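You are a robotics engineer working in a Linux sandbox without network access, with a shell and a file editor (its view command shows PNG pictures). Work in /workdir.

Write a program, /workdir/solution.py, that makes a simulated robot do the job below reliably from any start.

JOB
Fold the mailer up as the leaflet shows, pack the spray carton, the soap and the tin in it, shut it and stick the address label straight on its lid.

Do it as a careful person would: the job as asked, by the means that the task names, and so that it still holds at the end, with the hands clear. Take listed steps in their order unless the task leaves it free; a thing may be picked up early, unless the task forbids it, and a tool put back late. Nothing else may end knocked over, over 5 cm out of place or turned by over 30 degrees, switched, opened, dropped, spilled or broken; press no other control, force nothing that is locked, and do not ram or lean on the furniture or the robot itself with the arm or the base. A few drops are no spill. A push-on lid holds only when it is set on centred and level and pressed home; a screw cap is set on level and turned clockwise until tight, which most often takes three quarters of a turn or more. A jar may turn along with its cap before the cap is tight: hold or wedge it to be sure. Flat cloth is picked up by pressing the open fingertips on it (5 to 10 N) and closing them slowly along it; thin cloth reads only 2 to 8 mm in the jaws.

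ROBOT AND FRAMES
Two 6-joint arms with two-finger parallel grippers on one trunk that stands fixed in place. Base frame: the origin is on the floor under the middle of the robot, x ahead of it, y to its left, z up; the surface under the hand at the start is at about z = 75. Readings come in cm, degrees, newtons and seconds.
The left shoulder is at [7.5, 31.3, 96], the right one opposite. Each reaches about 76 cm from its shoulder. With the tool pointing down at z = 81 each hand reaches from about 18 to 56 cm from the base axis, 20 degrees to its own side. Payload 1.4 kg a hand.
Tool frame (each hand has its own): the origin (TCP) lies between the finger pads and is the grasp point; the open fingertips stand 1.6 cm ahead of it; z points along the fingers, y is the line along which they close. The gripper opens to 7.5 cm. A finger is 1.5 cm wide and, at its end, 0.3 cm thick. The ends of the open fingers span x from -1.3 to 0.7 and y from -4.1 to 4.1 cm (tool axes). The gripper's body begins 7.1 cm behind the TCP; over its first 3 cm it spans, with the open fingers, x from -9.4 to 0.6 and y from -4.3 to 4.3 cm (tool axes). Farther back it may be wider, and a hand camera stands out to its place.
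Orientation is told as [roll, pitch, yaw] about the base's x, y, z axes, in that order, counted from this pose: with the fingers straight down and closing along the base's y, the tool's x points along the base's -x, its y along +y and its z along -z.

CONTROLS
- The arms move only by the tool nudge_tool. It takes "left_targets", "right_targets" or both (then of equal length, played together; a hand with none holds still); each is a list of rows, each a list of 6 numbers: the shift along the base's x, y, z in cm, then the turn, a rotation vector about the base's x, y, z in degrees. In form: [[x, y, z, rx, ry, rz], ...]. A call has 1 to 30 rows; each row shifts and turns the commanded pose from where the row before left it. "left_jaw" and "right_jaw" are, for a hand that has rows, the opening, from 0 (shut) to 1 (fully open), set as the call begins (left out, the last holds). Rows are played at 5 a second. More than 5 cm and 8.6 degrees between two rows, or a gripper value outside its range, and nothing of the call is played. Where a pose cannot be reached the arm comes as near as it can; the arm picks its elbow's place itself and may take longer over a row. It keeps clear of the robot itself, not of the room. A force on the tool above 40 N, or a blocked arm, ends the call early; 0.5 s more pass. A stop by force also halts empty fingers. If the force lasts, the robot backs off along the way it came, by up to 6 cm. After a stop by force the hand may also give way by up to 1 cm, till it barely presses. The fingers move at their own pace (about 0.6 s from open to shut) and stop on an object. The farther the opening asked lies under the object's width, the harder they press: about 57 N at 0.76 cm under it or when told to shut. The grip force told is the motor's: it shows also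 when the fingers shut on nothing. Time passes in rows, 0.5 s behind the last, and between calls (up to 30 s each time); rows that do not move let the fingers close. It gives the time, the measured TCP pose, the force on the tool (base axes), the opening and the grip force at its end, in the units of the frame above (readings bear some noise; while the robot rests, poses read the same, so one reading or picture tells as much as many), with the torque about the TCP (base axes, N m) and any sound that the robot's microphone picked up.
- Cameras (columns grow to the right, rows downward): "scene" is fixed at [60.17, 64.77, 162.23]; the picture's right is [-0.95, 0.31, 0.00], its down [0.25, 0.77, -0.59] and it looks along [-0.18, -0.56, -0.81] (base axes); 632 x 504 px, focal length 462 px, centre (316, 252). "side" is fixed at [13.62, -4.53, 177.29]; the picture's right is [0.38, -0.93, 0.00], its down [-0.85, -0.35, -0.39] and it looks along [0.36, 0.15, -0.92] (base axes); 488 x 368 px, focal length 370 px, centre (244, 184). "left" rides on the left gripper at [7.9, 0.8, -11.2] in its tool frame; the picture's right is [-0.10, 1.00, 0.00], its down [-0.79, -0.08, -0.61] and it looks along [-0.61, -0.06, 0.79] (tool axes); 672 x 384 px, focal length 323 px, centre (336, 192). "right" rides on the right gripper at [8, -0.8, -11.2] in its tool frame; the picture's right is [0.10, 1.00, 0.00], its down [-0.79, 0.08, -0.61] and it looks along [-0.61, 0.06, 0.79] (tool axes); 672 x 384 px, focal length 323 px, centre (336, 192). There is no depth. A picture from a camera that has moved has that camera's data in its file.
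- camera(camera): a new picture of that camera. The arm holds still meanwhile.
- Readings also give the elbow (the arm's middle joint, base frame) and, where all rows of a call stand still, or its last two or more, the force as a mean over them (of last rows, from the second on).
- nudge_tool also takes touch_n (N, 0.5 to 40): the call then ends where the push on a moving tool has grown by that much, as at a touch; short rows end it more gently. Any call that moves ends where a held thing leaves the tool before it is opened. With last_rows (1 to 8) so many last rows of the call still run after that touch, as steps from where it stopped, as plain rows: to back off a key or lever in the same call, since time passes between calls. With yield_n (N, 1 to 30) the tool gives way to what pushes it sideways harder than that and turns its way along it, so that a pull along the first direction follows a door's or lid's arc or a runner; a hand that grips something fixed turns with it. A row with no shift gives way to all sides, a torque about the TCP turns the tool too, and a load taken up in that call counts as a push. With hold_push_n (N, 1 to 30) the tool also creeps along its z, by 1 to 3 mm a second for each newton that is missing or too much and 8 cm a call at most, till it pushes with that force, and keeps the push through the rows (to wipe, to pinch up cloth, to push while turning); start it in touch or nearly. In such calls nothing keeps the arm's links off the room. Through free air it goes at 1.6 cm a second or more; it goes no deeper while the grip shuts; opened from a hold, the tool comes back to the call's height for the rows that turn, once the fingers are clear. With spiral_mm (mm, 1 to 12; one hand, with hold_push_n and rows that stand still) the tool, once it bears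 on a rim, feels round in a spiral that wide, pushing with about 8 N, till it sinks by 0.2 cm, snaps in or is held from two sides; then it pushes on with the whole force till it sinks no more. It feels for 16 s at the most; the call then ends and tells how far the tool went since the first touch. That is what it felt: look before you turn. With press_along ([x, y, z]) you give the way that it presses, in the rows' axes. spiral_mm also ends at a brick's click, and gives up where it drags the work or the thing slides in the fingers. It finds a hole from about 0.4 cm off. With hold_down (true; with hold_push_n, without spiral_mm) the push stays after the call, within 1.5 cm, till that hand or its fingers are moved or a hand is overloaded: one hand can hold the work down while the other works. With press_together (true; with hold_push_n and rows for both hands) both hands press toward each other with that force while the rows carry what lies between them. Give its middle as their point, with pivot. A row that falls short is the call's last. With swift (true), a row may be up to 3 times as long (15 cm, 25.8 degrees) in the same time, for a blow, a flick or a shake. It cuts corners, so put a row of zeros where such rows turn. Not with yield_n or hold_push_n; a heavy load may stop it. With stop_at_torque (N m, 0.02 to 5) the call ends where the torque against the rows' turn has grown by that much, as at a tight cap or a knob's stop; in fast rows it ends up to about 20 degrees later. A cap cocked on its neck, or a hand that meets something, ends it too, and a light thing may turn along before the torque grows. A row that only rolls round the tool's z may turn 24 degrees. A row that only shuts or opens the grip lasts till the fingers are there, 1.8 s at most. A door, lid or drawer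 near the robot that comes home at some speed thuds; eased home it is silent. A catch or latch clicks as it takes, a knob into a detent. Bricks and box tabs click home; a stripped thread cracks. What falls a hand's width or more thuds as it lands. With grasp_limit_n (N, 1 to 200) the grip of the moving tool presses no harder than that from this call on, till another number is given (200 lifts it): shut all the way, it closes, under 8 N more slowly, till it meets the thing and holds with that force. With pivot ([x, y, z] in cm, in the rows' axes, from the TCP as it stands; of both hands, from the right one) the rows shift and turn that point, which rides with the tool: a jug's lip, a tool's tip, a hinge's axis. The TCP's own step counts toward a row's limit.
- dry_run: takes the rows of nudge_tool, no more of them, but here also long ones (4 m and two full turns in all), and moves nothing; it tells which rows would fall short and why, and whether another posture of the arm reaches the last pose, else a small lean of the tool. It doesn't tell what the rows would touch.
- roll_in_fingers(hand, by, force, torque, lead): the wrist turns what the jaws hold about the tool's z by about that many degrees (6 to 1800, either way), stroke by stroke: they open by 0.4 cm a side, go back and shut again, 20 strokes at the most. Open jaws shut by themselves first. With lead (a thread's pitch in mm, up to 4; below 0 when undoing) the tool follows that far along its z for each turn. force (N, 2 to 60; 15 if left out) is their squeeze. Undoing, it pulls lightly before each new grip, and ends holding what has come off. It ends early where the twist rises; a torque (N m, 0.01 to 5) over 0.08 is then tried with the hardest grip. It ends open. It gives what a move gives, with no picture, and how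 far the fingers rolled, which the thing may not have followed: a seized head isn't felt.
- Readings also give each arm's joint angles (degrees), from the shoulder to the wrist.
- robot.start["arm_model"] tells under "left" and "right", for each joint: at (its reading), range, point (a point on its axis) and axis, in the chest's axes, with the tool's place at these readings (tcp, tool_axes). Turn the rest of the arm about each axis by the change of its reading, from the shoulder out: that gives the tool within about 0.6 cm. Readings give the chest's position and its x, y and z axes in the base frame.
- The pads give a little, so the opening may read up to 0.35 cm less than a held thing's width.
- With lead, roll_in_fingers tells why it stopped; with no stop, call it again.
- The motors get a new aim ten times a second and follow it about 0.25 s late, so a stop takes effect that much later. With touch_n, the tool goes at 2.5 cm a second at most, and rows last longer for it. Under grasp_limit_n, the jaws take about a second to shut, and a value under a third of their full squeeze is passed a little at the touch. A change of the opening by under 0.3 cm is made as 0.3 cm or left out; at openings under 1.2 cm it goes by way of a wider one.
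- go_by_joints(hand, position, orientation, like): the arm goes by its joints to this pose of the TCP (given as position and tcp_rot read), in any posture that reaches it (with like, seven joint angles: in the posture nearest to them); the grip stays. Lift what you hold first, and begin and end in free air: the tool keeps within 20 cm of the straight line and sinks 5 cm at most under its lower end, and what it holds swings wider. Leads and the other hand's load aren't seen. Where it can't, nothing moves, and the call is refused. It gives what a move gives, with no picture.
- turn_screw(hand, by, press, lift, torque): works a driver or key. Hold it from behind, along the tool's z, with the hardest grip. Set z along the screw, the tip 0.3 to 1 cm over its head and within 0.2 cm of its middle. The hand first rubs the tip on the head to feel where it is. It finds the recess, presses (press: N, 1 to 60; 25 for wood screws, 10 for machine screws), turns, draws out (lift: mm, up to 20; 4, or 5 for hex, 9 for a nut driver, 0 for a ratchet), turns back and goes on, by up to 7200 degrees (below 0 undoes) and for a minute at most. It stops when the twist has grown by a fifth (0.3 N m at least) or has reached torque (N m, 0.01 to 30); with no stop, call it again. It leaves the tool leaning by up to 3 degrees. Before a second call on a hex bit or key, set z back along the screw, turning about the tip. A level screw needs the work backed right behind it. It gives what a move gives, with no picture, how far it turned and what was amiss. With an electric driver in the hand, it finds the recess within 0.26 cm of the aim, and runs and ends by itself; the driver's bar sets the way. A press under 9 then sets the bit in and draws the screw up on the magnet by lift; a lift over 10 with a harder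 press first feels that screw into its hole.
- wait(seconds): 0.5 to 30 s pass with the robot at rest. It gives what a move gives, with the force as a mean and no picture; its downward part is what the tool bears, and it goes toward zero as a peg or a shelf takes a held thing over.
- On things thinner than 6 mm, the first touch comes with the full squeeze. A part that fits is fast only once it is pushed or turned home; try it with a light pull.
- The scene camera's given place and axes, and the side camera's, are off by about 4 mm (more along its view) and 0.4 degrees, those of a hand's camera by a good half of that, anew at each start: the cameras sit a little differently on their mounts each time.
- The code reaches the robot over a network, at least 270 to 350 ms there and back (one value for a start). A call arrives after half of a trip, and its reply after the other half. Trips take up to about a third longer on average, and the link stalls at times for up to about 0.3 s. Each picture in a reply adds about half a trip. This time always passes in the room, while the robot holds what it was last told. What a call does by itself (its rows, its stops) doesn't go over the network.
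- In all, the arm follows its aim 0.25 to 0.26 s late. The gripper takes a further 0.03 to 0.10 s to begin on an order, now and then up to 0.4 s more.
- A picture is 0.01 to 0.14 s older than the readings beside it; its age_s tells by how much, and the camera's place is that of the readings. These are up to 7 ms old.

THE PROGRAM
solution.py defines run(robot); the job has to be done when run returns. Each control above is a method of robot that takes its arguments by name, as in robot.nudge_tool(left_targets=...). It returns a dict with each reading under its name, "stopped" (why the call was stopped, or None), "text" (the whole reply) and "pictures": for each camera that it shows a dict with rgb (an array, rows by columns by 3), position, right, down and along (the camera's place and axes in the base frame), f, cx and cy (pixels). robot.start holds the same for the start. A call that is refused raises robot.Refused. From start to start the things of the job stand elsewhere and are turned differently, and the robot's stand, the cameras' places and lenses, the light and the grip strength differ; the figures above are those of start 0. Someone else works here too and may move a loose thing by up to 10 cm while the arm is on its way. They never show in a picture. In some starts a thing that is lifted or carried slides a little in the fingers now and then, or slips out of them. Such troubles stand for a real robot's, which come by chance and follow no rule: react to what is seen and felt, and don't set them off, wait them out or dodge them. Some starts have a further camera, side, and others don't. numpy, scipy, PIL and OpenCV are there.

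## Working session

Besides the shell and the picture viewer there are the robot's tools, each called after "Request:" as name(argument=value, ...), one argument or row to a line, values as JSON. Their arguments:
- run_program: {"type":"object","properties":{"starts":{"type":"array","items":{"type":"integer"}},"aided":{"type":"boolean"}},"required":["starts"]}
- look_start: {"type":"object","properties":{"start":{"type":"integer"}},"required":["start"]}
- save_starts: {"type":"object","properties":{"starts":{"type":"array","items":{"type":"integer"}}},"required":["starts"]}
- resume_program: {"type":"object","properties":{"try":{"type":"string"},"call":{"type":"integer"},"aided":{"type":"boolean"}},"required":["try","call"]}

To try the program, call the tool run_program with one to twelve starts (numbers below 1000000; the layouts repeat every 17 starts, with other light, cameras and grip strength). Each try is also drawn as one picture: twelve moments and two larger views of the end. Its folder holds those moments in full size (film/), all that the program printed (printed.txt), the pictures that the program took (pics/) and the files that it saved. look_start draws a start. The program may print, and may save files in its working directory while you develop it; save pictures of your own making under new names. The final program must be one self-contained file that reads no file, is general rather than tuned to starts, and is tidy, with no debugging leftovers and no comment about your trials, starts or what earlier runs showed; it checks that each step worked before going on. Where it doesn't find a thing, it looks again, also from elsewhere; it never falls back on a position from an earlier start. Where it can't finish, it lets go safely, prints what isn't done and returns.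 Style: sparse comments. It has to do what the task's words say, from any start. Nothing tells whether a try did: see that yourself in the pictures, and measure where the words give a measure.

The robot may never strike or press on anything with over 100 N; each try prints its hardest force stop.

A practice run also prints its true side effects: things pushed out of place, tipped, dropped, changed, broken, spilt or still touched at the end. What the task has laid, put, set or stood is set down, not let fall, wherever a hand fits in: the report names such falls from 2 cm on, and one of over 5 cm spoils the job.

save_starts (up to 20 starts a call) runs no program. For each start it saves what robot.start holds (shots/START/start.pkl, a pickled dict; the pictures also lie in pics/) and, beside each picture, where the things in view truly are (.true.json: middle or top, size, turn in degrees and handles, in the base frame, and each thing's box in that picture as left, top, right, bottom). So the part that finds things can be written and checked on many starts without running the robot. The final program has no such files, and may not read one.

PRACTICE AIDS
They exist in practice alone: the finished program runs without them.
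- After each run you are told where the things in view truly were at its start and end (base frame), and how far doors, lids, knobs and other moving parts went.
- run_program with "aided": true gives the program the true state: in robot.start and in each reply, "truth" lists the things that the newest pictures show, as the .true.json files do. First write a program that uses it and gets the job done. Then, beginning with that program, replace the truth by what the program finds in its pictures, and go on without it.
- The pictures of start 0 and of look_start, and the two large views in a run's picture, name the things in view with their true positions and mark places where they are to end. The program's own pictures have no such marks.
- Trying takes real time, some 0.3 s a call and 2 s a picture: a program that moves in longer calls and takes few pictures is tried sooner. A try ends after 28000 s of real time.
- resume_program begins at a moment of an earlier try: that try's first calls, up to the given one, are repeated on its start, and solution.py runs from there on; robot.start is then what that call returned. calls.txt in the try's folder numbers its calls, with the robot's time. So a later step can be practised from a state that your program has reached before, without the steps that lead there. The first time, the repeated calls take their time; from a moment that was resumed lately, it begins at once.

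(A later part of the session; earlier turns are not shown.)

```bash
cd /workdir; ls; wc -l dev/src/*.py; cat solution.py; cat dev/h.py
```

```text
dev
pics
runs
shots
solution.py
start0
  122 dev/src/a_base.py
  297 dev/src/b_see.py
   72 dev/src/c_rig.py
   99 dev/src/d_look.py
  103 dev/src/d_move.py
  215 dev/src/e_fold.py
   43 dev/src/e_pack.py
   62 dev/src/f_shut.py
   67 dev/src/g_label.py
    5 dev/src/h_job.py
 1085 total
import sys; sys.path.insert(0,'/workdir/dev'); import h
def run(robot): h.drive(robot)
"""Dev harness: builds /tmp/main.py from dev/src, logs, checkpoints, resumes."""
import sys,os,glob,pickle,copy,re,types,json,time,traceback,numpy as np
np.set_printoptions(precision=2,suppress=True,linewidth=170)
def source(): return '\n'.join(open(f).read() for f in sorted(glob.glob('/workdir/dev/src/*.py')))
M=types.ModuleType('main'); sys.modules['main']=M
for f in sorted(glob.glob('/workdir/dev/src/*.py')): exec(compile(open(f).read(),f,'exec'),M.__dict__)
NAMES={'front wall':'front','back wall':'back','lid':'lid','tuck flap':'tuck'}
for w,sg in(('left',1),('right',-1)):
    for a,b in(('front ear','front ear'),('back ear','back ear'),('lid wing','wing'),('outer wall','outer'),('wall top','top'),('inner wall','inner')): NAMES[f'{w} {a}']=(b,sg)
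def short(k): return k if isinstance(k,str) else 'lr'[k[1]<0]+''.join(w[0] for w in k[0].split()[:-1])+k[0].split()[-1][:3]
def true_pose(T):
    if 'mailer' not in T: return {}
    m=T['mailer']; p=dict(x=m['centre'][0],y=m['centre'][1],yaw=M.wrap(m['yaw']+90))
    for n,t in T.items():
        if 'now' in t and n[7:] in NAMES: p[NAMES[n[7:]]]=t['now']
    return p
class Spy:
    def __init__(s,robot,n=0):
        s.robot=robot; s.n=n; s.T={}; s.age={}; s.shown={}; s.f=open('o.txt','w'); s.log=[]; s.start=robot.start; s.Refused=robot.Refused; s.take(robot.start,True); s.t0=time.time(); s.tp=0
    def say(s,*a): print(*a,file=s.f); s.f.flush()
    def take(s,r,first=False):
        extra=[l[:170] for l in r['text'].split('\n') if not re.match(r't:|taken|left_|right_|chest|truth|stops so far|.*joints allow',l)]
        if extra and not first: s.say('   !!',s.n,extra)
        for t in r.get('truth') or []: s.T[t['name']]=t; s.age[t['name']]=s.n
        s.t=r.get('t',getattr(s,'t',0)); return r
    def __getattr__(s,name):
        def call(**k):
            t=time.time(); r=getattr(s.robot,name)(**k); s.n+=1; s.tp+=(time.time()-t)*(name=='camera'); return s.take(r)
        return call
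    def state(s):
        p=true_pose(s.T); new={short(k):round(v) for k,v in p.items() if k not in('x','y','yaw')}; old=s.__dict__.get('stated',{}); s.stated=new
        return ' '.join(f'{k}={v}' for k,v in sorted(new.items()) if abs(v-old.get(k,0))>1)+(f" @{p['x']},{p['y']},{round(p['yaw'])}" if p else '')
    def changes(s):
        p=true_pose(s.T); new={short(k):round(v) for k,v in p.items() if k not in('x','y','yaw')}
        if p: new['@']=(p['x'],p['y'],round(p['yaw']),s.T['mailer']['tilt'])
        out=' '.join(f'{k}={v}' for k,v in sorted(new.items()) if v!=s.shown.get(k,0)); s.shown=new
        return out
def line():
    return [f.lineno for f in traceback.extract_stack() if '/src/' in f.filename and 'c_rig' not in f.filename][-1:]
def light(g): return types.SimpleNamespace(arms=copy.deepcopy(g.arms),bias=copy.deepcopy(g.bias),last={k:v for k,v in g.last.items() if k not in('pictures','text','truth')})
_play,_grip,_View=M.Rig.play,M.Rig.grip,M.View.__init__
def play(g,ways,*a,**k):
    ok=_play(g,ways,*a,**k); spy=g.robot
    if isinstance(spy,Spy):
        c=spy.changes()
        for h in ways:
            spy.say(f'#{spy.n} L{line()[0] if line() else 0}',h[0],np.round(g.aim(h)[0],1),'e',np.round(g.tip(h)-g.aim(h)[0],1),'F',np.round(g.axes.T@g.last[h+'_wrist_force']).astype(int),'g',g.gap(h),'|',c); c=''
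    return ok
def grip(g,h,*a,**k):
    r=_grip(g,h,*a,**k)
    if isinstance(g.robot,Spy): g.robot.say(f'#{g.robot.n} grip',h[0],r,g.last[h+'_grip_force'],g.robot.changes())
    return r
def view(v,name,picture,g):
    _View(v,name,picture,g); spy=getattr(g,'robot',None)
    if isinstance(spy,Spy): v.n=spy.n; spy.log.append(dict(n=spy.n,name=name,pic={k:x for k,x in picture.items() if k!='rgb'},rig=light(g),T=dict(spy.T),age=dict(spy.age),mailer=copy.deepcopy(getattr(g,'mailer',None))))
M.Rig.play,M.Rig.grip,M.View.__init__=play,grip,view
_locate,_find=M.Watcher.locate,M.Watcher.find
def locate(g,*a,**k):
    m=_locate(g,*a,**k); spy=g.robot
    if isinstance(spy,Spy):
        p=true_pose(spy.T); off=' '.join(f'{short(k)}:{m[k]:.0f}/{v:.0f}' for k,v in p.items() if k not in('x','y','yaw') and abs(m[k]-v)>5)
        if p.get('front',0)>76 and not g.firm: off+=f" | F {m['front']:.1f}/{p['front']} B {m['back']:.1f}/{p['back']}"
        spy.say(f'  @{spy.n} L{line()[0]} at',np.round([m['x'],m['y'],m['yaw']],1),'err',np.round([m[k]-p.get(k,m[k]) for k in('x','y','yaw')],1),m.support[0],round(m.support[1],2),off)
    return m
def find(g,kind,*a,**k):
    m=_find(g,kind,*a,**k); spy=g.robot
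    if isinstance(spy,Spy):
        t=spy.T.get(kind.name); spy.say(f'  @{spy.n} {kind.name[:5]}',np.round([m['x'],m['y'],m['yaw']],1),'err',t and np.round([m['x']-t['centre'][0],m['y']-t['centre'][1],M.wrap(m['yaw']-t['yaw']-90*(kind is M.Label),180)*(kind is not M.Tin)],1),m.support[0],round(m.support[1],2))
    return m
M.Watcher.locate,M.Watcher.find=locate,find
_see=M.Labeller.see_label
def see(g,*a):
    m=_see(g,*a); spy=g.robot
    if isinstance(spy,Spy):
        t=spy.T.get('address label'); p=true_pose(spy.T)
        spy.say(f' label {spy.n}',m and (np.round(g.local(m.origin()+m.axes()@M.X*M.PINCH),1),round(m['yaw']-g.mailer['yaw'],1),round(m['pitch']),m.support[0],round(m.support[1],2)),'true',t and (np.round(M.rz(-p['yaw'])@(np.array(t['centre'])-[p['x'],p['y'],75]),1),round(M.wrap(t['yaw']+90-p['yaw']),1)))
    return m
M.Labeller.see_label=see
def folder(run,start=''): return glob.glob(f'/workdir/runs/{int(run):03d}_start{start}'+'*'*(start==''))[0]
def load_log(d):
    L=pickle.load(open(d+'/log.pkl','rb')); fs=sorted((f for f in glob.glob(d+'/pics/*.png')),key=lambda f:int(os.path.basename(f).split('_')[0]))
    for e,f in zip(L,fs[len(fs)-len(L):]): e['file']=f; assert e['name'] in f
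    return L
def load_view(dirname,e,bias=None):
    import cv2
    rig=e['rig']; rig.gap=lambda h:rig.last[h+'_finger_gap']
    if bias is not None: rig.bias=bias
    for h,a in rig.arms.items(): a.bias=rig.bias[h]; sg=1 if h=='left' else -1; a.lean,a.middle=M.vec(.2*sg,-.9,0),M.vec(38,15*sg,85)
    v=M.View(e['name'],dict(e['pic'],rgb=cv2.imread(e['file'])[...,::-1]),rig); v.n=e['n']
    return v
def lookup(start):
    for f in sorted(glob.glob('/workdir/runs/*/hist.pkl'),reverse=True):
        if int(f.split('/')[-2][:3])<84: break
        try: H=pickle.load(open(f,'rb'))
        except Exception: continue
        for call,(i,g,T) in H.items():
            if abs(g.last['t']-start['t'])<8 and all(np.abs(np.subtract(g.last[k],start[k])).max()<.06 for k in('left_position','right_position')): return call,i,g,T
    raise SystemExit('no mark')
def drive(robot,stop=None,steps=None):
    spy=Spy(robot); marks={}; first=0
    if robot.start['t']>1:
        spy.n,first,g,spy.T=lookup(robot.start); g.robot=spy
    else: g=M.Job(spy)
    def mark(i):
        c=copy.copy(g); c.robot=None; c.views=None; c.last={k:v for k,v in g.last.items() if k!='pictures'}; marks[spy.n]=copy.deepcopy((i,c,spy.T))
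    try:
        L=steps or g.steps()[first:]
        for i,(name,*args) in enumerate(L):
            if name==stop: break
            mark(first+i); spy.say('==',getattr(name,'__name__',name),*[getattr(a,'name',a) for a in args],'call',spy.n,'t',round(spy.t),'|',spy.state())
            (getattr(g,name) if isinstance(name,str) else lambda *a:name(g,*a))(*args)
        else: i+=1
        mark(first+i); spy.say('== end call',spy.n,'t',round(spy.t),'real',round(time.time()-spy.t0),'|',spy.state())
    except Exception as e: spy.say('== EXC call',spy.n,repr(e),[f'{f.name}:{f.lineno}' for f in traceback.extract_tb(e.__traceback__)[1:] if f.name not in('play','go','hover','perform','row','solve')],'|',spy.state())
    finally: pickle.dump(spy.log,open('log.pkl','wb')); pickle.dump(marks,open('hist.pkl','wb'))
class Fake:
    class Refused(Exception): pass
    def __init__(s,n):
        s.start=pickle.load(open(f'/workdir/shots/{n}/start.pkl','rb')); s.n=n
        s.T={t['name']:t for f in glob.glob(f'/workdir/shots/{n}/pics/*.true.json') for t in json.load(open(f))['things']}
        s.r=dict(s.start,text='t:',stopped=None); s.arm={h:M.Arm(s.start,h) for h in('left','right')}
    def nudge_tool(s,**k):
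        r=s.r=dict(s.r)
        for h,a in s.arm.items():
            p,R=a.read(r); p=p-R@M.TIP; q=np.array(r[h+'_joint angles'])[M.JOINTS]
            for d in k.get(h+'_targets',[]): p=p+d[:3]; R=M.rotmat(d[3:])@R; q=a.ik(p+R@M.TIP,R,q,0,False)[0]
            r[h+'_position']=p; r[h+'_tcp_rot']=M.Rotation.from_matrix(R@M.DOWN).as_euler('xyz',degrees=True); r[h+'_joint angles']=np.insert(q,2,0)
            if h+'_jaw' in k: r[h+'_finger_gap']=7.5*k[h+'_jaw']
        return r
    def camera(s,camera): return dict(s.r,pictures=s.start['pictures'])
    def wait(s,seconds): return s.r
```

```bash
cd /workdir; cat dev/src/a_base.py dev/src/c_rig.py
```

```text
"""Fold a mailer, pack three things in it, shut it and stick the address label on.

Lengths are in cm, angles in degrees, forces in N. Moves are given in the mailer's frame:
u away from the robot, v to the left, z up from the table. A side is 1 (left) or -1 (right).
"""
import copy
import re
import cv2
import numpy as np
from scipy.spatial.transform import Rotation

TABLE=75.
X,Y,Z=np.eye(3)
ZERO=np.zeros(3)
SIDES=(1,-1)
HAND={1:'left',-1:'right'}
DOWN=np.diag([-1.,1,-1])
TIP=np.array([.1,0,1.6])
JOINTS=[0,1,3,4,5,6]
STIFFNESS=np.array([75,80,80,13,10.5,10])
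PLAY=np.array([.22,.03,.08,.05,.05,0])

class Failed(Exception):
    """A step did not work."""

class Unreachable(Failed):
    """A pose is beyond the arm."""

def vec(*a): return np.array(a,float)
def norm(v): return float(np.linalg.norm(v))
def unit(v): return np.asarray(v,float)/(norm(v)+1e-9)
def sind(a): return np.sin(np.radians(a))
def cosd(a): return np.cos(np.radians(a))
def heading(v): return float(np.degrees(np.arctan2(v[1],v[0])))
def wrap(a,period=360): return (a+period/2)%period-period/2
def spin(axis,angle):
    x,y,z=axis; K=np.array([[0,-z,y],[z,0,-x],[-y,x,0]])
    return np.eye(3)+sind(angle)*K+(1-cosd(angle))*K@K
def rz(angle): return spin(Z,angle)
def rotvec(R): return Rotation.from_matrix(R).as_rotvec(degrees=True)
def rotmat(v): return spin(unit(v),norm(v))
def tool(yaw,du=0,dv=0):
    """Fingers down, turned by yaw, their tips leaning toward +u by du and toward +v by dv."""
    a,b=spin(Y,-du),spin(X,dv)
    return (a@b if abs(sind(yaw))>.7 else b@a)@rz(yaw)@DOWN

class Arm:
    """Kinematics at the fingertips, allowing for joint offsets, friction and compliance."""
    def __init__(s,start,name):
        m=start['arm_model'][name]; chest=vec(*start['chest position'])
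        side=1 if name=='left' else -1; s.name,s.lean,s.middle=name,vec(.2*side,-.9,0),vec(38,15*side,85)
        s.at=np.array(m['at'])[JOINTS]; s.limits=np.array(m['range'],float)[JOINTS]
        s.points=np.array(m['point'])[JOINTS]+chest; s.axes=[unit(m['axis'][j]) for j in JOINTS]
        s.R=Rotation.from_matrix(np.array(m['tool_axes']).T).as_matrix(); s.tip=m['tcp']+chest+s.R@TIP
        s.bias=np.zeros(17); s.contact=ZERO; s.sync(start)
    def fk(s,q,true=True):
        """Fingertips, tool axes, and the joints' points and axes: as they truly lie, or as they are read."""
        R,t,points,axes=np.eye(3),ZERO,[],[]
        if true:
            R=rotmat(vec(*s.bias[9:11],0)+s.lean); t=s.bias[6:9]+s.middle-R@s.middle; q=q+s.bias[:6]
        for point,axis,angle in zip(s.points,s.axes,q-s.at):
            points.append(R@point+t); axes.append(R@axis)
            Q=spin(axis,angle); t=R@(point-Q@point)+t; R=R@Q
        return R@s.tip+t,R@s.R,np.array(points),np.array(axes)
    def ik(s,p,R,q,margin=2,true=True):
        for _ in range(30):
            p0,R0,points,axes=s.fk(q,true)
            e=np.r_[p-p0,15*np.radians(rotvec(R@R0.T))]
            if norm(e)<.005: break
            J=np.vstack([np.cross(axes,p0-points).T,15*axes.T])
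            d=np.degrees(np.linalg.solve(J.T@J+.3*np.eye(6),J.T@e))
            q=np.clip(q+d*min(1,20/np.abs(d).max()),s.limits[:,0]+margin,s.limits[:,1]-margin)
        return q,norm(e)
    def solve(s,p,R):
        q,error=s.ik(p,R,s.q)
        if error>.15 or q[2]<36: raise Unreachable(f'the {s.name} hand cannot reach {p.round()}')
        return q
    def read(s,reply):
        R=Rotation.from_euler('xyz',reply[s.name+'_tcp_rot'],degrees=True).as_matrix()@DOWN
        return reply[s.name+'_position']+R@TIP,R
    def motors(s,reply): return s.ik(*s.read(reply),np.array(reply[s.name+'_joint angles'])[JOINTS],-3,False)[0]
    def joints(s,reply):
        q=s.motors(reply)
        return q-PLAY*np.tanh((s.sent-q)/.2)
    def sync(s,reply):
        """Start afresh from where the arm is, as the robot does after a stop."""
        s.command=s.read(reply); s.q=s.sent=s.motors(reply)
        s.goal=s.fk(s.q)[:2]; s.lag=np.zeros(6); s.trim=s.force=ZERO
    def posture(s,p,R): return s.ik(p,R,s.q*(np.arange(6)<5))[0]
    def plan(s,way,step,turn):
        """Poses at even steps along a way. Wide turns go round the way that the wrist allows."""
        poses=[]; (p0,R0),F0=s.goal,s.force
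        for p,R,F in way:
            legs=[(p,R,F)]
            if norm(rotvec(R@R0.T))>110: legs.insert(0,((p+p0)/2,s.fk((s.posture(p0,R0)+s.posture(p,R))/2)[1],F0))
            for p,R,F in legs:
                r=rotvec(R@R0.T); n=int(max(norm(p-p0)/step,norm(r)/turn,norm(F-F0)/3)-1e-6)+1
                poses+=[(p0+(p-p0)*k/n,rotmat(r*k/n)@R0,F0+(F-F0)*k/n) for k in range(1,n+1)]
                p0,R0,F0=p,R,F
        return poses
    def row(s,p,R,F):
        """The row that brings the fingertips to p, R while they push with F."""
        q=s.solve(p,R); points,axes=s.fk(q)[2:]
        band=vec(.36,.45+.016*norm((points[3]-points[1])[:2]),.38,.5,.42,.42)+PLAY
        s.lag=np.clip(s.lag+10*(q-s.q),-band,band); s.q,s.goal,s.force=q,(p,R),F
        load=np.cross(axes,p-points)@F+np.cross(axes,R@s.contact)@Z*F[2]
        s.sent=q+s.lag+np.degrees(load/100/STIFFNESS)
        p,R=s.fk(s.sent,False)[:2]; p0,R0=s.command; tcp=p0-R0@TIP
        d=np.r_[p+s.trim-R@TIP-tcp,rotvec(R@R0.T)]; d/=max(1,norm(d[:3])/4.9,norm(d[3:])/8.5)
        R=rotmat(d[3:])@R0; s.command=(tcp+d[:3]+R@TIP,R)
        return d.tolist()

def hand_parts(gap):
    """Corners of the convex parts of a hand in its own axes, from the fingertips."""
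    def block(xs,ys,depth): return [(x-.1,y,-depth) for x in xs for y in ys]
    def finger(side,sections): return [p for d,x in sections for p in block((-x,.6),(side*gap/2,side*(gap/2+.17+.32*min(d,7.7))),d)]
    parts=[finger(side,sections) for side in SIDES for sections in (((0,.4),(4,3.3)),((4,3.3),(6,5.4)),((6,5.4),(7.7,9.4),(8.7,9.4)))]
    parts.append([p for d in (8.7,11.5) for p in block((-9.4,.6),(-4.3,4.3),d)])
    parts.append([(-4.5+r*cosd(a),r*sind(a),-d) for d,r in ((11.5,3),(24,3.7)) for a in range(0,360,45)])
    parts.append([p for d in (13.2,14.6) for p in block((-2,8),(-.7,.7),d)])
    parts.append([p for d in (12.3,15.6) for p in block((7.1,10.3),(-2.2,2.2),d)])
    return [np.array(part) for part in parts]
class Rig:
    """Both arms and all cameras, worked in a frame that lies on the table."""
    def __init__(s,robot):
        s.robot=robot; s.last=robot.start; s.heard=''
        s.arms={h:Arm(robot.start,h) for h in HAND.values()}; s.resume={}
        s.fixed=[name for name in ('scene','side') if name in robot.start['pictures']]
        s.bias={name:s.arms[name].bias if name in s.arms else np.zeros(6) for name in s.fixed+list(s.arms)}
        s.frame(0,0,0)
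    def frame(s,x,y,yaw): s.origin,s.axes=vec(x,y,TABLE),rz(yaw)
    def local(s,p): return s.axes.T@(p-s.origin)
    def world(s,p): return s.origin+s.axes@p
    def tip(s,h):
        arm=s.arms[h]
        return s.local(arm.fk(arm.joints(s.last))[0])
    def aim(s,h):
        p,R=s.arms[h].goal
        return s.local(p),s.axes.T@R
    def gap(s,h): return s.last[h+'_finger_gap']
    def send(s,**call):
        s.last=reply=s.robot.nudge_tool(**call)
        s.heard+=' '.join(line for line in reply['text'].split('\n') if 'heard' in line)
        short='out of reach' in reply['text']
        for h,arm in s.arms.items():
            if reply['stopped'] or short and h+'_targets' in call:
                s.resume.setdefault(h,(*arm.goal,arm.force)); arm.sync(reply)
        return not (reply['stopped'] or short)
    def play(s,ways,jaw=None,step=2.5,turn=6,still=0,free=False,brace=None,**options):
        """Move hands along ways, whose points are a place, or (place, orientation[, force]).

        With free, the miss at the end trims later moves. The hand named by brace pushes against the moving one.
        """
        plans={}
        for h,way in ways.items():
            R=s.aim(h)[1]; points=[]
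            for w in way:
                p,turned,F=(*w,ZERO)[:3] if np.ndim(w[0]) else (w,None,ZERO); R=R if turned is None else turned
                points.append((s.world(vec(*p)),s.axes@R,s.axes@vec(*F)))
            plans[h]=s.arms[h].plan(points,step,turn)
        for other,pose in s.resume.items():
            if other not in ways and norm(pose[0]-s.arms[other].goal[0])<2.5:
                s.arms[other].goal,s.arms[other].force=pose[:2],pose[2]; plans[other]=[pose]
        if brace: plans[brace]=[(*s.arms[brace].goal,vec(-F[0],-F[1],s.arms[brace].force[2])) for _,_,F in plans[h]]
        s.resume={}; n=max(map(len,plans.values()))+still
        plans={h:poses+poses[-1:]*(n-len(poses)) for h,poses in plans.items()}
        if jaw is not None: options.update({h+'_jaw':g/7.5 for h,g in (jaw if isinstance(jaw,dict) else dict.fromkeys(ways,jaw)).items()})
        done=s.perform(plans,options)
        for h in ways if free and done else ():
            miss=s.axes@(s.aim(h)[0]-s.tip(h))
            if norm(miss)<1.5: s.arms[h].trim=s.arms[h].trim+.5*miss
        return done
    def perform(s,plans,options,tries=3):
        arms={h:copy.copy(s.arms[h]) for h in plans}
        rows={h:[arms[h].row(*pose) for pose in poses] for h,poses in plans.items()}
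        for h,arm in arms.items(): vars(s.arms[h]).update(vars(arm))
        n=len(rows[h])
        for i in range(0,n,30):
            if s.send(**{h+'_targets':rows[h][i:i+30] for h in rows},**options): continue
            emptied=re.search(r'in row (\d+).*left the tool',s.last['text'])
            if not emptied or not tries: return False
            k=min(i+int(emptied[1]),n)-1
            rest={h:plans.get(h,[pose]*n)[k:] for h,pose in s.resume.items()}; s.resume={}
            return s.perform(rest,options,tries-1)
        return True
    def go(s,h,*way,**options): return s.play({h:way},**options)
    def grip(s,h,gap,force=200):
        for _ in range(3):
            was=s.gap(h); s.send(**{h+'_targets':[[0]*6],h+'_jaw':gap/7.5},grasp_limit_n=force)
            if abs(s.gap(h)-gap)<.4 if gap else s.last[h+'_grip_force']>.6*min(force,40): break
            if abs(was-s.gap(h))<.1: break
        return s.gap(h)
    def wait(s,seconds): s.last=s.robot.wait(seconds=seconds)
    def look(s,*names): return [View(name,s.robot.camera(camera=name)['pictures'][name],s) for name in names]
```

```bash
cd /workdir; cat dev/src/b_see.py
```

```text
WOOD,TEAL=(165,138,105),(50,110,115)
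def mirrored(half): return half+[(u,-v) for u,v in half[::-1]]
def cut_pattern():
    """Each panel of the flat mailer: its parent, a point and the axis of its crease, its outline."""
    cut={'base':(None,(0,0),Z,mirrored([(-5.64,9.83),(5.64,9.83)])),
         'front':('base',(-5.64,0),Y,mirrored([(-11.45,0.01),(-11.7,.7),(-12.5,1.1),(-12.5,9.48),(-5.64,9.48)])),
         'back':('base',(5.64,0),-Y,mirrored([(5.64,9.48),(12.53,9.48)])),
         'lid':('back',(12.53,0),-Y,mirrored([(12.53,8.7),(23.5,8.7)])),
         'tuck':('lid',(23.5,0),-Y,mirrored([(23.5,8.3),(28,8.2),(29.2,7.6),(29.65,6.4)]))}
    ear=[(5.9,9.48),(5.9,14.3),(6.3,14.6),(10.8,14.6),(12.15,12.1),(12.3,9.48)]
    wing=[(12.8,8.7),(13.05,10.2),(14.05,11.85),(15.55,13.35),(17.3,14.6),(20.6,14.6),(22.7,8.7)]
    for side in SIDES:
        for name,parent,outline in (('front ear','front',[(-u,v) for u,v in ear]),('back ear','back',ear),('wing','lid',wing),
                ('outer','base',[(-5.78,9.83),(-5.78,16.73),(5.78,16.73),(5.78,9.83)]),
                ('top',('outer',side),[(-5.4,16.73),(-5.4,17.41),(5.4,17.41),(5.4,16.73)]),
                ('inner',('top',side),[(-5.4,17.41),(-5.1,24),(5.1,24),(5.4,17.41)])):
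            cut[name,side]=(parent,(0,side*outline[0][1]),side*X,[(u,side*v) for u,v in outline])
    return cut
CUT=cut_pattern()

def flat(outline): return np.c_[np.array(outline,float),np.zeros(len(outline))]
def rectangle(length,width): return flat(mirrored([(-length/2,width/2),(length/2,width/2)]))
def circle(radius): return flat([(radius*cosd(a),radius*sind(a)) for a in range(0,360,20)])
def rim_points(corners,spacing):
    """Points along a polygon's sides, and the sides' directions."""
    points,tangents=[],[]
    for a,b in zip(corners,np.roll(corners,-1,0)):
        n=int(norm(b-a)/spacing+.5)
        points+=[a+(b-a)*(k+.5)/n for k in range(n)]; tangents+=[unit(b-a)]*n
    return np.array(points),np.array(tangents)
def twist(axis,point): return np.radians(np.r_[axis,np.cross(point,axis)])
def slide(axis): return np.r_[ZERO,axis]

class Body:
    """A thing made of flat faces, with the figures (place, turn, crease angles) that pose it."""
    skin=0
    def __init__(s,**pose): s.pose=dict(dict(x=0.,y=0.,z=0.,yaw=0.,pitch=0.,roll=0.),**pose)
    def __getitem__(s,key): return s.pose.get(key,0.)
    def posed(s,changes):
        other=copy.copy(s); other.pose={**s.pose,**changes}
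        return other
    def origin(s): return vec(s['x'],s['y'],TABLE+s['z'])
    def axes(s): return rz(s['yaw'])@spin(Y,s['pitch'])@spin(X,s['roll'])
    def freedoms(s):
        c,R=s.origin(),s.axes()
        return dict(x=slide(X),y=slide(Y),z=slide(Z),yaw=twist(Z,c),pitch=twist(rz(s['yaw'])@Y,c),roll=twist(R@X,c))
    def faces(s):
        c,R,freedoms=s.origin(),s.axes(),s.freedoms()
        return [(corners,R,c,freedoms) for corners in s.shape]

class Mailer(Body):
    skin=.15
    def panels(s):
        placed={}
        for name,(parent,at,axis,outline) in CUT.items():
            if parent is None: R,t,freedoms=s.axes(),s.origin()+.15*Z,s.freedoms()
            else:
                _,R,t,freedoms=placed[parent]; p,Q=vec(*at,0),spin(axis,s[name])
                freedoms={**freedoms,name:twist(R@axis,t+R@p)}; R,t=R@Q,t+R@(p-Q@p)
            placed[name]=(flat(outline),R,t,freedoms)
        return placed
    def faces(s): return list(s.panels().values())
    def surface(s,spacing):
        points=[]
        for corners,R,t,_ in s.faces():
            low,high=corners.min(0),corners.max(0)
            us,vs=[np.linspace(low[i],high[i],2*int((high[i]-low[i])/spacing+1)+1)[1::2] for i in (0,1)]
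            points+=[t+R@vec(u,v,0) for u in us for v in vs if cv2.pointPolygonTest(corners[:,:2].astype('f4'),(u,v),False)>0]
        return np.array(points)
    @staticmethod
    def contrast(view): return view.teal
    @staticmethod
    def is_edge(inside,outside): return (tealness(inside)>.24)&(tealness(outside)<.2)

def prism(outline,height):
    top=outline+height*Z
    return [top]+[np.array([a,b,b-height*Z,a-height*Z]) for a,b in zip(top,np.roll(top,-1,0))]

class Carton(Body):
    name,side,size='spray carton',1,(10.5,3.4,1.8); shape=prism(rectangle(*size[:2]),size[2])
    looks=[(rectangle(10.5,3.4),(205,203,197))]; turns=range(0,180,12)
    @staticmethod
    def contrast(view): return -100*np.abs(warmth(view.rgb))
    @staticmethod
    def is_edge(inside,outside): return (np.abs(warmth(inside))<np.abs(warmth(outside))-.08)&(inside.mean(-1)>50)

class Soap(Body):
    name,side,size='soap',-1,(7,4.6,1.7); shape=prism(rectangle(*size[:2]),size[2])
    looks=[(rectangle(7,4.6),(195,145,165)),(rectangle(4.4,2.6),(200,185,175))]; turns=range(0,180,15)
    @staticmethod
    def contrast(view): return 200*pinkness(view.rgb)
    @staticmethod
    def is_edge(inside,outside): return (pinkness(inside)>.04)&(pinkness(inside)>pinkness(outside)+.04)

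class Tin(Body):
    name,side,size='tin',1,(4.6,4.6,1.6); shape=[circle(1.85)+1.6*Z]
    looks=[(circle(2.3),(150,120,55)),(circle(1.85),(65,80,65))]; turns=[0]
    @staticmethod
    def contrast(view): return view.rgb[...,2]-view.rgb[...,0]
    @staticmethod
    def is_edge(inside,outside): return warmth(outside)>warmth(inside)+.15

class Label(Body):
    """Its x runs from the end that overhangs the feeder to the end that sticks on it."""
    name,side,size='address label',-1,(8,6,7.55); shape=[rectangle(8,6)+7.55*Z]
    looks=[(rectangle(12,11.8)+4.3*X,(65,70,82)),(rectangle(8,6),(205,205,208))]; turns=range(-72,73,9)
    @staticmethod
    def contrast(view): return view.rgb[...,2].copy()
    @staticmethod
    def is_edge(inside,outside): return (inside[...,2]>1.1*outside[...,2])&(np.abs(warmth(inside))<.25)
GOODS=(Carton,Tin,Soap)

def pinkness(rgb): return (rgb[...,::2].mean(-1)-rgb[...,1])/(rgb.mean(-1)+10)
def tealness(rgb): return (rgb[...,1:].min(-1)-rgb[...,0])/(rgb[...,1:].max(-1)+10)
def warmth(rgb): return (rgb[...,0]-rgb[...,2])/(rgb.mean(-1)+10)
def sample(image,at):
    return cv2.remap(image,at[...,0].astype('f4'),at[...,1].astype('f4'),cv2.INTER_LINEAR,borderMode=cv2.BORDER_REPLICATE)

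class View:
    """A picture and the pose of its camera, corrected by the calibration and by its own small error."""
    def __init__(s,name,picture,rig):
        s.name,s.arm,s.bias=name,rig.arms.get(name),rig.bias[name]
        s.focal,s.centre=picture['f'],vec(picture['cx'],picture['cy'])-.5
        s.given=vec(*picture['position']),Rotation.from_matrix(np.array([picture[k] for k in ('right','down','along')]).T).as_matrix()
        s.slack=np.repeat([.1,.15],3)*(1+norm(s.arm.force)/10) if s.arm else np.repeat([.05,.03],3)
        s.error=np.zeros(6); s.size=picture['rgb'].shape[:2]
        s.stance={h:(arm,arm.joints(rig.last),rig.gap(h)) for h,arm in rig.arms.items()}
        if s.arm:
            p,R=s.arm.read(rig.last); s.given=R.T@(s.given[0]-p),R.T@s.given[1]
        s.rgb=cv2.GaussianBlur(picture['rgb'].astype('f4'),(0,0),.7)
        s.teal=s.rgb@np.float32([-1,.5,.5]); s.place(); s.mask_robot()
    def place(s):
        mount=s.bias[-6:]+s.error
        if s.arm:
            p,R,points,axes=s.arm.fk(s.stance[s.name][1]); offset,turned=s.given
            s.freedoms=[twist(axis,point) for axis,point in zip(axes,points)]
            s.freedoms+=[slide(X),slide(Y),slide(Z),twist(X,s.arm.middle),twist(Y,s.arm.middle)]
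        else:
            (p,R),offset,turned=s.given,ZERO,np.eye(3); s.freedoms=[]
        s.freedoms+=[slide(axis) for axis in R.T]+[twist(axis,p+R@offset) for axis in R.T]
        s.position,s.R=p+R@(offset+mount[:3]),R@rotmat(mount[3:])@turned
    def project(s,points):
        d=(points-s.position)@s.R
        return s.centre+s.focal*d[...,:2]/np.maximum(d[...,2:],.5),d[...,2]
    def polygon(s,corners,pairs=None):
        """Pixels of a polygon's corners, cut off where it passes behind the camera."""
        depth=s.project(corners)[1]-1.5; kept=[]
        for i,j in pairs or zip(range(len(corners)),np.roll(range(len(corners)),-1)):
            if depth[i]>0: kept.append(corners[i])
            if depth[i]*depth[j]<0: kept.append(corners[i]+(corners[j]-corners[i])*depth[i]/(depth[i]-depth[j]))
        return np.int32(np.round(8*s.project(np.array(kept))[0])) if kept else None
    def mask_robot(s):
        s.robot=np.zeros(s.size,'u1'); cube=np.array([(x,y,z) for x in SIDES for y in SIDES for z in SIDES])
        for h,(arm,q,gap) in s.stance.items():
            p,R,points,_=arm.fk(q)
            parts=[p+part@R.T for part in hand_parts(gap)]
            if h==s.name: parts=parts[:7]
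            else: parts+=[np.vstack([points[i]+3.4*cube,points[i+1]+3.4*cube]) for i in range(5)]
            for part in parts:
                n=len(part); outline=s.polygon(part,[(i,j) for i in range(n) for j in range(n)] if s.project(part)[1].min()<1.5 else None)
                if outline is not None: cv2.fillConvexPoly(s.robot,cv2.convexHull(outline),1,shift=3)
        s.robot=cv2.dilate(s.robot,np.ones((13,13) if s.arm else (7,7),'u1'))
        s.robot[:3]=s.robot[-3:]=s.robot[:,:3]=s.robot[:,-3:]=1
        teal=tealness(s.rgb); plain=(warmth(s.rgb)>.2)|(s.rgb.mean(-1)>120)
        s.evidence=np.float32(teal>.3)-np.float32(plain&(teal<.12)&(s.robot==0))
        s.evidence[:3]=s.evidence[-3:]=s.evidence[:,:3]=s.evidence[:,-3:]=0
    def lookup(s,image,points):
        pixels,depth=s.project(points)
        column,line=[np.clip(np.round(pixels[...,i]),0,s.size[1-i]-1).astype(int)*(depth>1.5) for i in (0,1)]
        return image[line,column]
    def facing(s,body):
        return [(corners,R,t+body.skin*R[:,2]*np.sign((s.position-t)@R[:,2]),freedoms) for corners,R,t,freedoms in body.faces()]
    def silhouette(s,body):
        mask=np.zeros(s.size,'u1')
        for corners,R,t,_ in s.facing(body):
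            outline=s.polygon(t+corners@R.T)
            if outline is not None: cv2.fillPoly(mask,[outline],1,shift=3)
        return mask
    def agreement(s,mailer):
        """The area, in square cm, of the mailer's outline that is teal, less the area that plainly is not."""
        return float(s.evidence[s.silhouette(mailer)>0].sum())*(max(norm(mailer.origin()-s.position),25)/s.focal)**2
    def edges(s,body,reach,keys):
        """How far the body's outline lies from the edges in the picture, and how that changes with each figure."""
        mask=s.silhouette(body); points,tangents,motions=[],[],[]
        for corners,R,t,freedoms in s.facing(body):
            p,d=rim_points(corners,.4); points.append(t+p@R.T); tangents.append(d@R.T)
            motions+=[[freedoms.get(k,np.zeros(6)) for k in keys]]*len(p)
        points,tangents=np.vstack(points),np.vstack(tangents)
        at,depth=s.project(points); along=s.project(points+.05*tangents)[0]-at
        length=np.linalg.norm(along,axis=1)+1e-9; normal=along[:,::-1]*[1,-1]/length[:,None]
        scale=s.focal/np.maximum(depth,1); margin=np.maximum(2.2,.45*scale)[:,None]
        across=sample(mask.astype('f4'),np.stack([at-margin*normal,at+margin*normal],1))@[1,-1]
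        keep=(np.abs(across)>.8)&(s.lookup(s.robot,points)==0)&(depth>4)&(length>.015*scale)
        if keep.sum()<4: return None
        at,scale,normal,points=at[keep],scale[keep],normal[keep]*np.sign(across[keep,None]),points[keep]
        steps=np.linspace(-1,1,41); span=np.maximum(reach*scale,2.5); width=np.maximum(span/16,1.2)[:,None]
        def probe(image,distance): return sample(image,at[:,None]+distance[...,None]*normal[:,None])
        distance=span[:,None]*steps; contrast=body.contrast(s)
        drop=probe(contrast,distance-width)-probe(contrast,distance+width)
        valid=body.is_edge(probe(s.rgb,distance-width-1.5),probe(s.rgb,distance+width+1.5))&(probe(s.robot,distance+width+1.5)==0)
        score=drop*valid*(1-.4*np.abs(steps)); rows=np.arange(len(at)); best=score.argmax(1)
        found=(score[rows,best]>6)&(best>0)&(best<40)
        weight=np.maximum(drop-.7*drop[rows,best,None],0)*(np.abs(distance-distance[rows,best,None])<=2*width)
        miss=(weight*distance).sum(1)/(weight.sum(1)+1e-9)/scale
        gradient=np.c_[normal,-((at-s.centre)*normal).sum(1)/s.focal]@s.R.T
        wrench=np.c_[np.cross(points,gradient),gradient]
        moves=np.einsum('ij,ikj->ik',wrench,np.array(motions).reshape(len(keep),len(keys),6)[keep])
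        return found,miss,np.hypot(.15,1.2/scale),moves,-wrench@np.array(s.freedoms).T

def fit(body,views,spread,reaches=(1.5,1,.6,.4,.3),calibrate=False):
    """Match a body's outline to the pictures. spread says how far each free figure may be off.

    Gives the posed body; its doubt holds what is left of each spread, its support the matched points and their share.
    """
    keys=list(spread); n=len(keys); body=body.posed({}); start=vec(*[body[k] for k in keys])
    blocks=[(v.error,v.slack) for v in views]; shared={}
    if calibrate:
        for v in views:
            if v.name not in shared:
                shared[v.name]=len(blocks); blocks.append((v.bias,[.7,.7,.7,3,2,3]+[1.5,1,.6,.2,.25]+[.2]*3+[.2]*3 if v.arm else [.45]*3+[.35]*3))
    sigma=np.concatenate([list(spread.values())]+[b[1] for b in blocks]); ends=n+np.cumsum([0]+[len(b[0]) for b in blocks])
    for reach in reaches:
        terms=[]; tried=0
        for i,v in enumerate(views):
            seen=v.edges(body,reach,keys)
            if seen is None: continue
            found,miss,noise,moves,camera=seen; J=np.zeros((len(miss),len(sigma))); tried+=len(miss)
            J[:,:n]=moves; J[:,ends[i]:ends[i+1]]=camera[:,-6:]
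            if calibrate: J[:,ends[shared[v.name]]:ends[shared[v.name]+1]]=camera
            terms.append(np.c_[miss,noise,J][found])
        terms=np.vstack(terms or [np.zeros((0,2+len(sigma)))]); miss,noise,J=terms[:,0],terms[:,1],terms[:,2:]
        off=np.concatenate([vec(*[body[k] for k in keys])-start]+[b[0] for b in blocks]); change=np.zeros(len(sigma))
        for tolerance in (1,.5,.3,.2,.2):
            left=miss-J@change; weight=1/(noise**2*(1+(left/np.maximum(tolerance*reach,.5*noise))**2)**2)
            information=J.T@(J*weight[:,None])+np.diag(sigma**-2.)
            change=np.linalg.solve(information,J.T@(weight*miss)-off/sigma**2)
        body.pose.update({k:body[k]+d for k,d in zip(keys,change)})
        for (values,_),first in zip(blocks,ends): values+=change[first:first+len(values)]
        for v in views: v.place()
    body.doubt=dict(zip(keys,np.sqrt(np.diag(np.linalg.inv(information)))))
    matched=int((np.abs(left)<noise).sum()); body.support=matched,matched/max(tried,1)
    return body

def search(mailer,views,radius,turn,step=1.5):
    """The place and turn, near the given ones, at which most of the mailer falls on teal."""
    shifts=np.arange(-radius,radius+.01,step); shifts=np.array([(x,y,0) for x in shifts for y in shifts]); best=(-1e9,)
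    points=mailer.surface(2.2)-mailer.origin()
    for angle in np.arange(-turn,turn+.01,3*step):
        cloud=np.float32(mailer.origin()+points@rz(angle).T+shifts[:,None])
        score=sum(v.lookup(v.evidence,cloud).sum(1) for v in views); k=score.argmax()
        best=max(best,(score[k],*shifts[k,:2],angle))
    return mailer.posed(dict(x=mailer['x']+best[1],y=mailer['y']+best[2],yaw=mailer['yaw']+best[3]))

class Plan:
    """The pictures laid together as seen from straight above, at one height."""
    CORNER,CELL=vec(8,-64),.5
    GRID=CORNER[:,None,None]+CELL*np.mgrid[:160,:264]
    def __init__(s,views,height):
        x,y=s.GRID; points=np.dstack([x,y,0*x+TABLE+height])
        total,weights=np.zeros((*x.shape,3),'f4')+1e-9*np.float32(WOOD),np.zeros(x.shape,'f4')+1e-9
        for v in views:
            pixels,depth=v.project(points); ray=np.linalg.norm(points-v.position,axis=-1)
            weight=(v.lookup(v.robot,points)==0)*((v.position[2]-TABLE-height)/ray)**4/np.maximum(ray,25)**1.5
            total+=weight[...,None]*sample(v.rgb,pixels); weights+=weight
        s.rgb=total/weights[...,None]; s.seen=weights>1e-6
    @classmethod
    def cell(cls,points): return np.int32(np.clip(np.round((points[...,:2]-cls.CORNER)/cls.CELL),0,[159,263]))
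    @classmethod
    def raster(cls,blocks,margin=0):
        mask=np.zeros(cls.GRID.shape[1:],'u1')
        for R,c,half in blocks: cv2.fillPoly(mask,[cls.cell(c+rectangle(*2*(half[:2]+margin))@R.T)[:,::-1].copy()],1)
        return mask
    @classmethod
    def leeway(cls,thing,mask):
        """How far a thing would stay from the marked cells, for each place that it could be slid to."""
        outline=cls.raster(blocks_of(thing.posed(dict(x=18,y=-54))))[:41,:41]
        inside,outside=[cv2.distanceTransform(m,cv2.DIST_L2,5) for m in (mask,1-mask)]
        return cv2.erode(outside-inside,outline)*cls.CELL
    def spot(s,kind,near=None,radius=13,ground=WOOD):
        """The place that looks most like a kind of thing, and how much so."""
        def traits(rgb): return np.float32(np.dstack([np.log(rgb.mean(-1)+15),warmth(rgb),3*pinkness(rgb)]))
        image=traits(s.rgb); best=(-1,0,0,0); n=int((np.abs(kind.looks[0][0]).max()+1.5)/s.CELL)
        x,y=s.GRID
        allowed=s.seen&(np.hypot(x-near[0],y-near[1])<radius if near is not None else (x>15)&(x<74))
        for yaw in kind.turns:
            model=np.zeros((8*n+4,8*n+4,3),'f4')+np.float32(ground); window=np.zeros(model.shape[:2],'u1')
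            for outline,colour in kind.looks:
                corners=np.int32(8*(4*(outline@rz(yaw).T)[:,1::-1]/s.CELL+4*n+1.5))
                cv2.fillPoly(model,[corners],colour,shift=3); cv2.fillPoly(window,[corners],1,shift=3)
            model=traits(cv2.GaussianBlur(cv2.resize(model,(2*n+1,2*n+1),interpolation=cv2.INTER_AREA),(0,0),.6))
            window=cv2.dilate(window[2::4,2::4],np.ones((7,7),'u1')).astype('f4'); window/=window.sum()
            model-=(model*window[...,None]).sum((0,1))
            shared=sum(cv2.filter2D(image[...,c],-1,model[...,c]*window) for c in range(3))
            spread=cv2.filter2D((image**2).sum(-1),-1,window)-(cv2.filter2D(image,-1,window)**2).sum(-1)
            score=allowed*2*shared/(spread+((model**2).sum(-1)*window).sum()); k=np.unravel_index(score.argmax(),score.shape)
            best=max(best,(score[k],x[k],y[k],yaw))
        return kind(x=best[1],y=best[2],yaw=best[3]),best[0]
```

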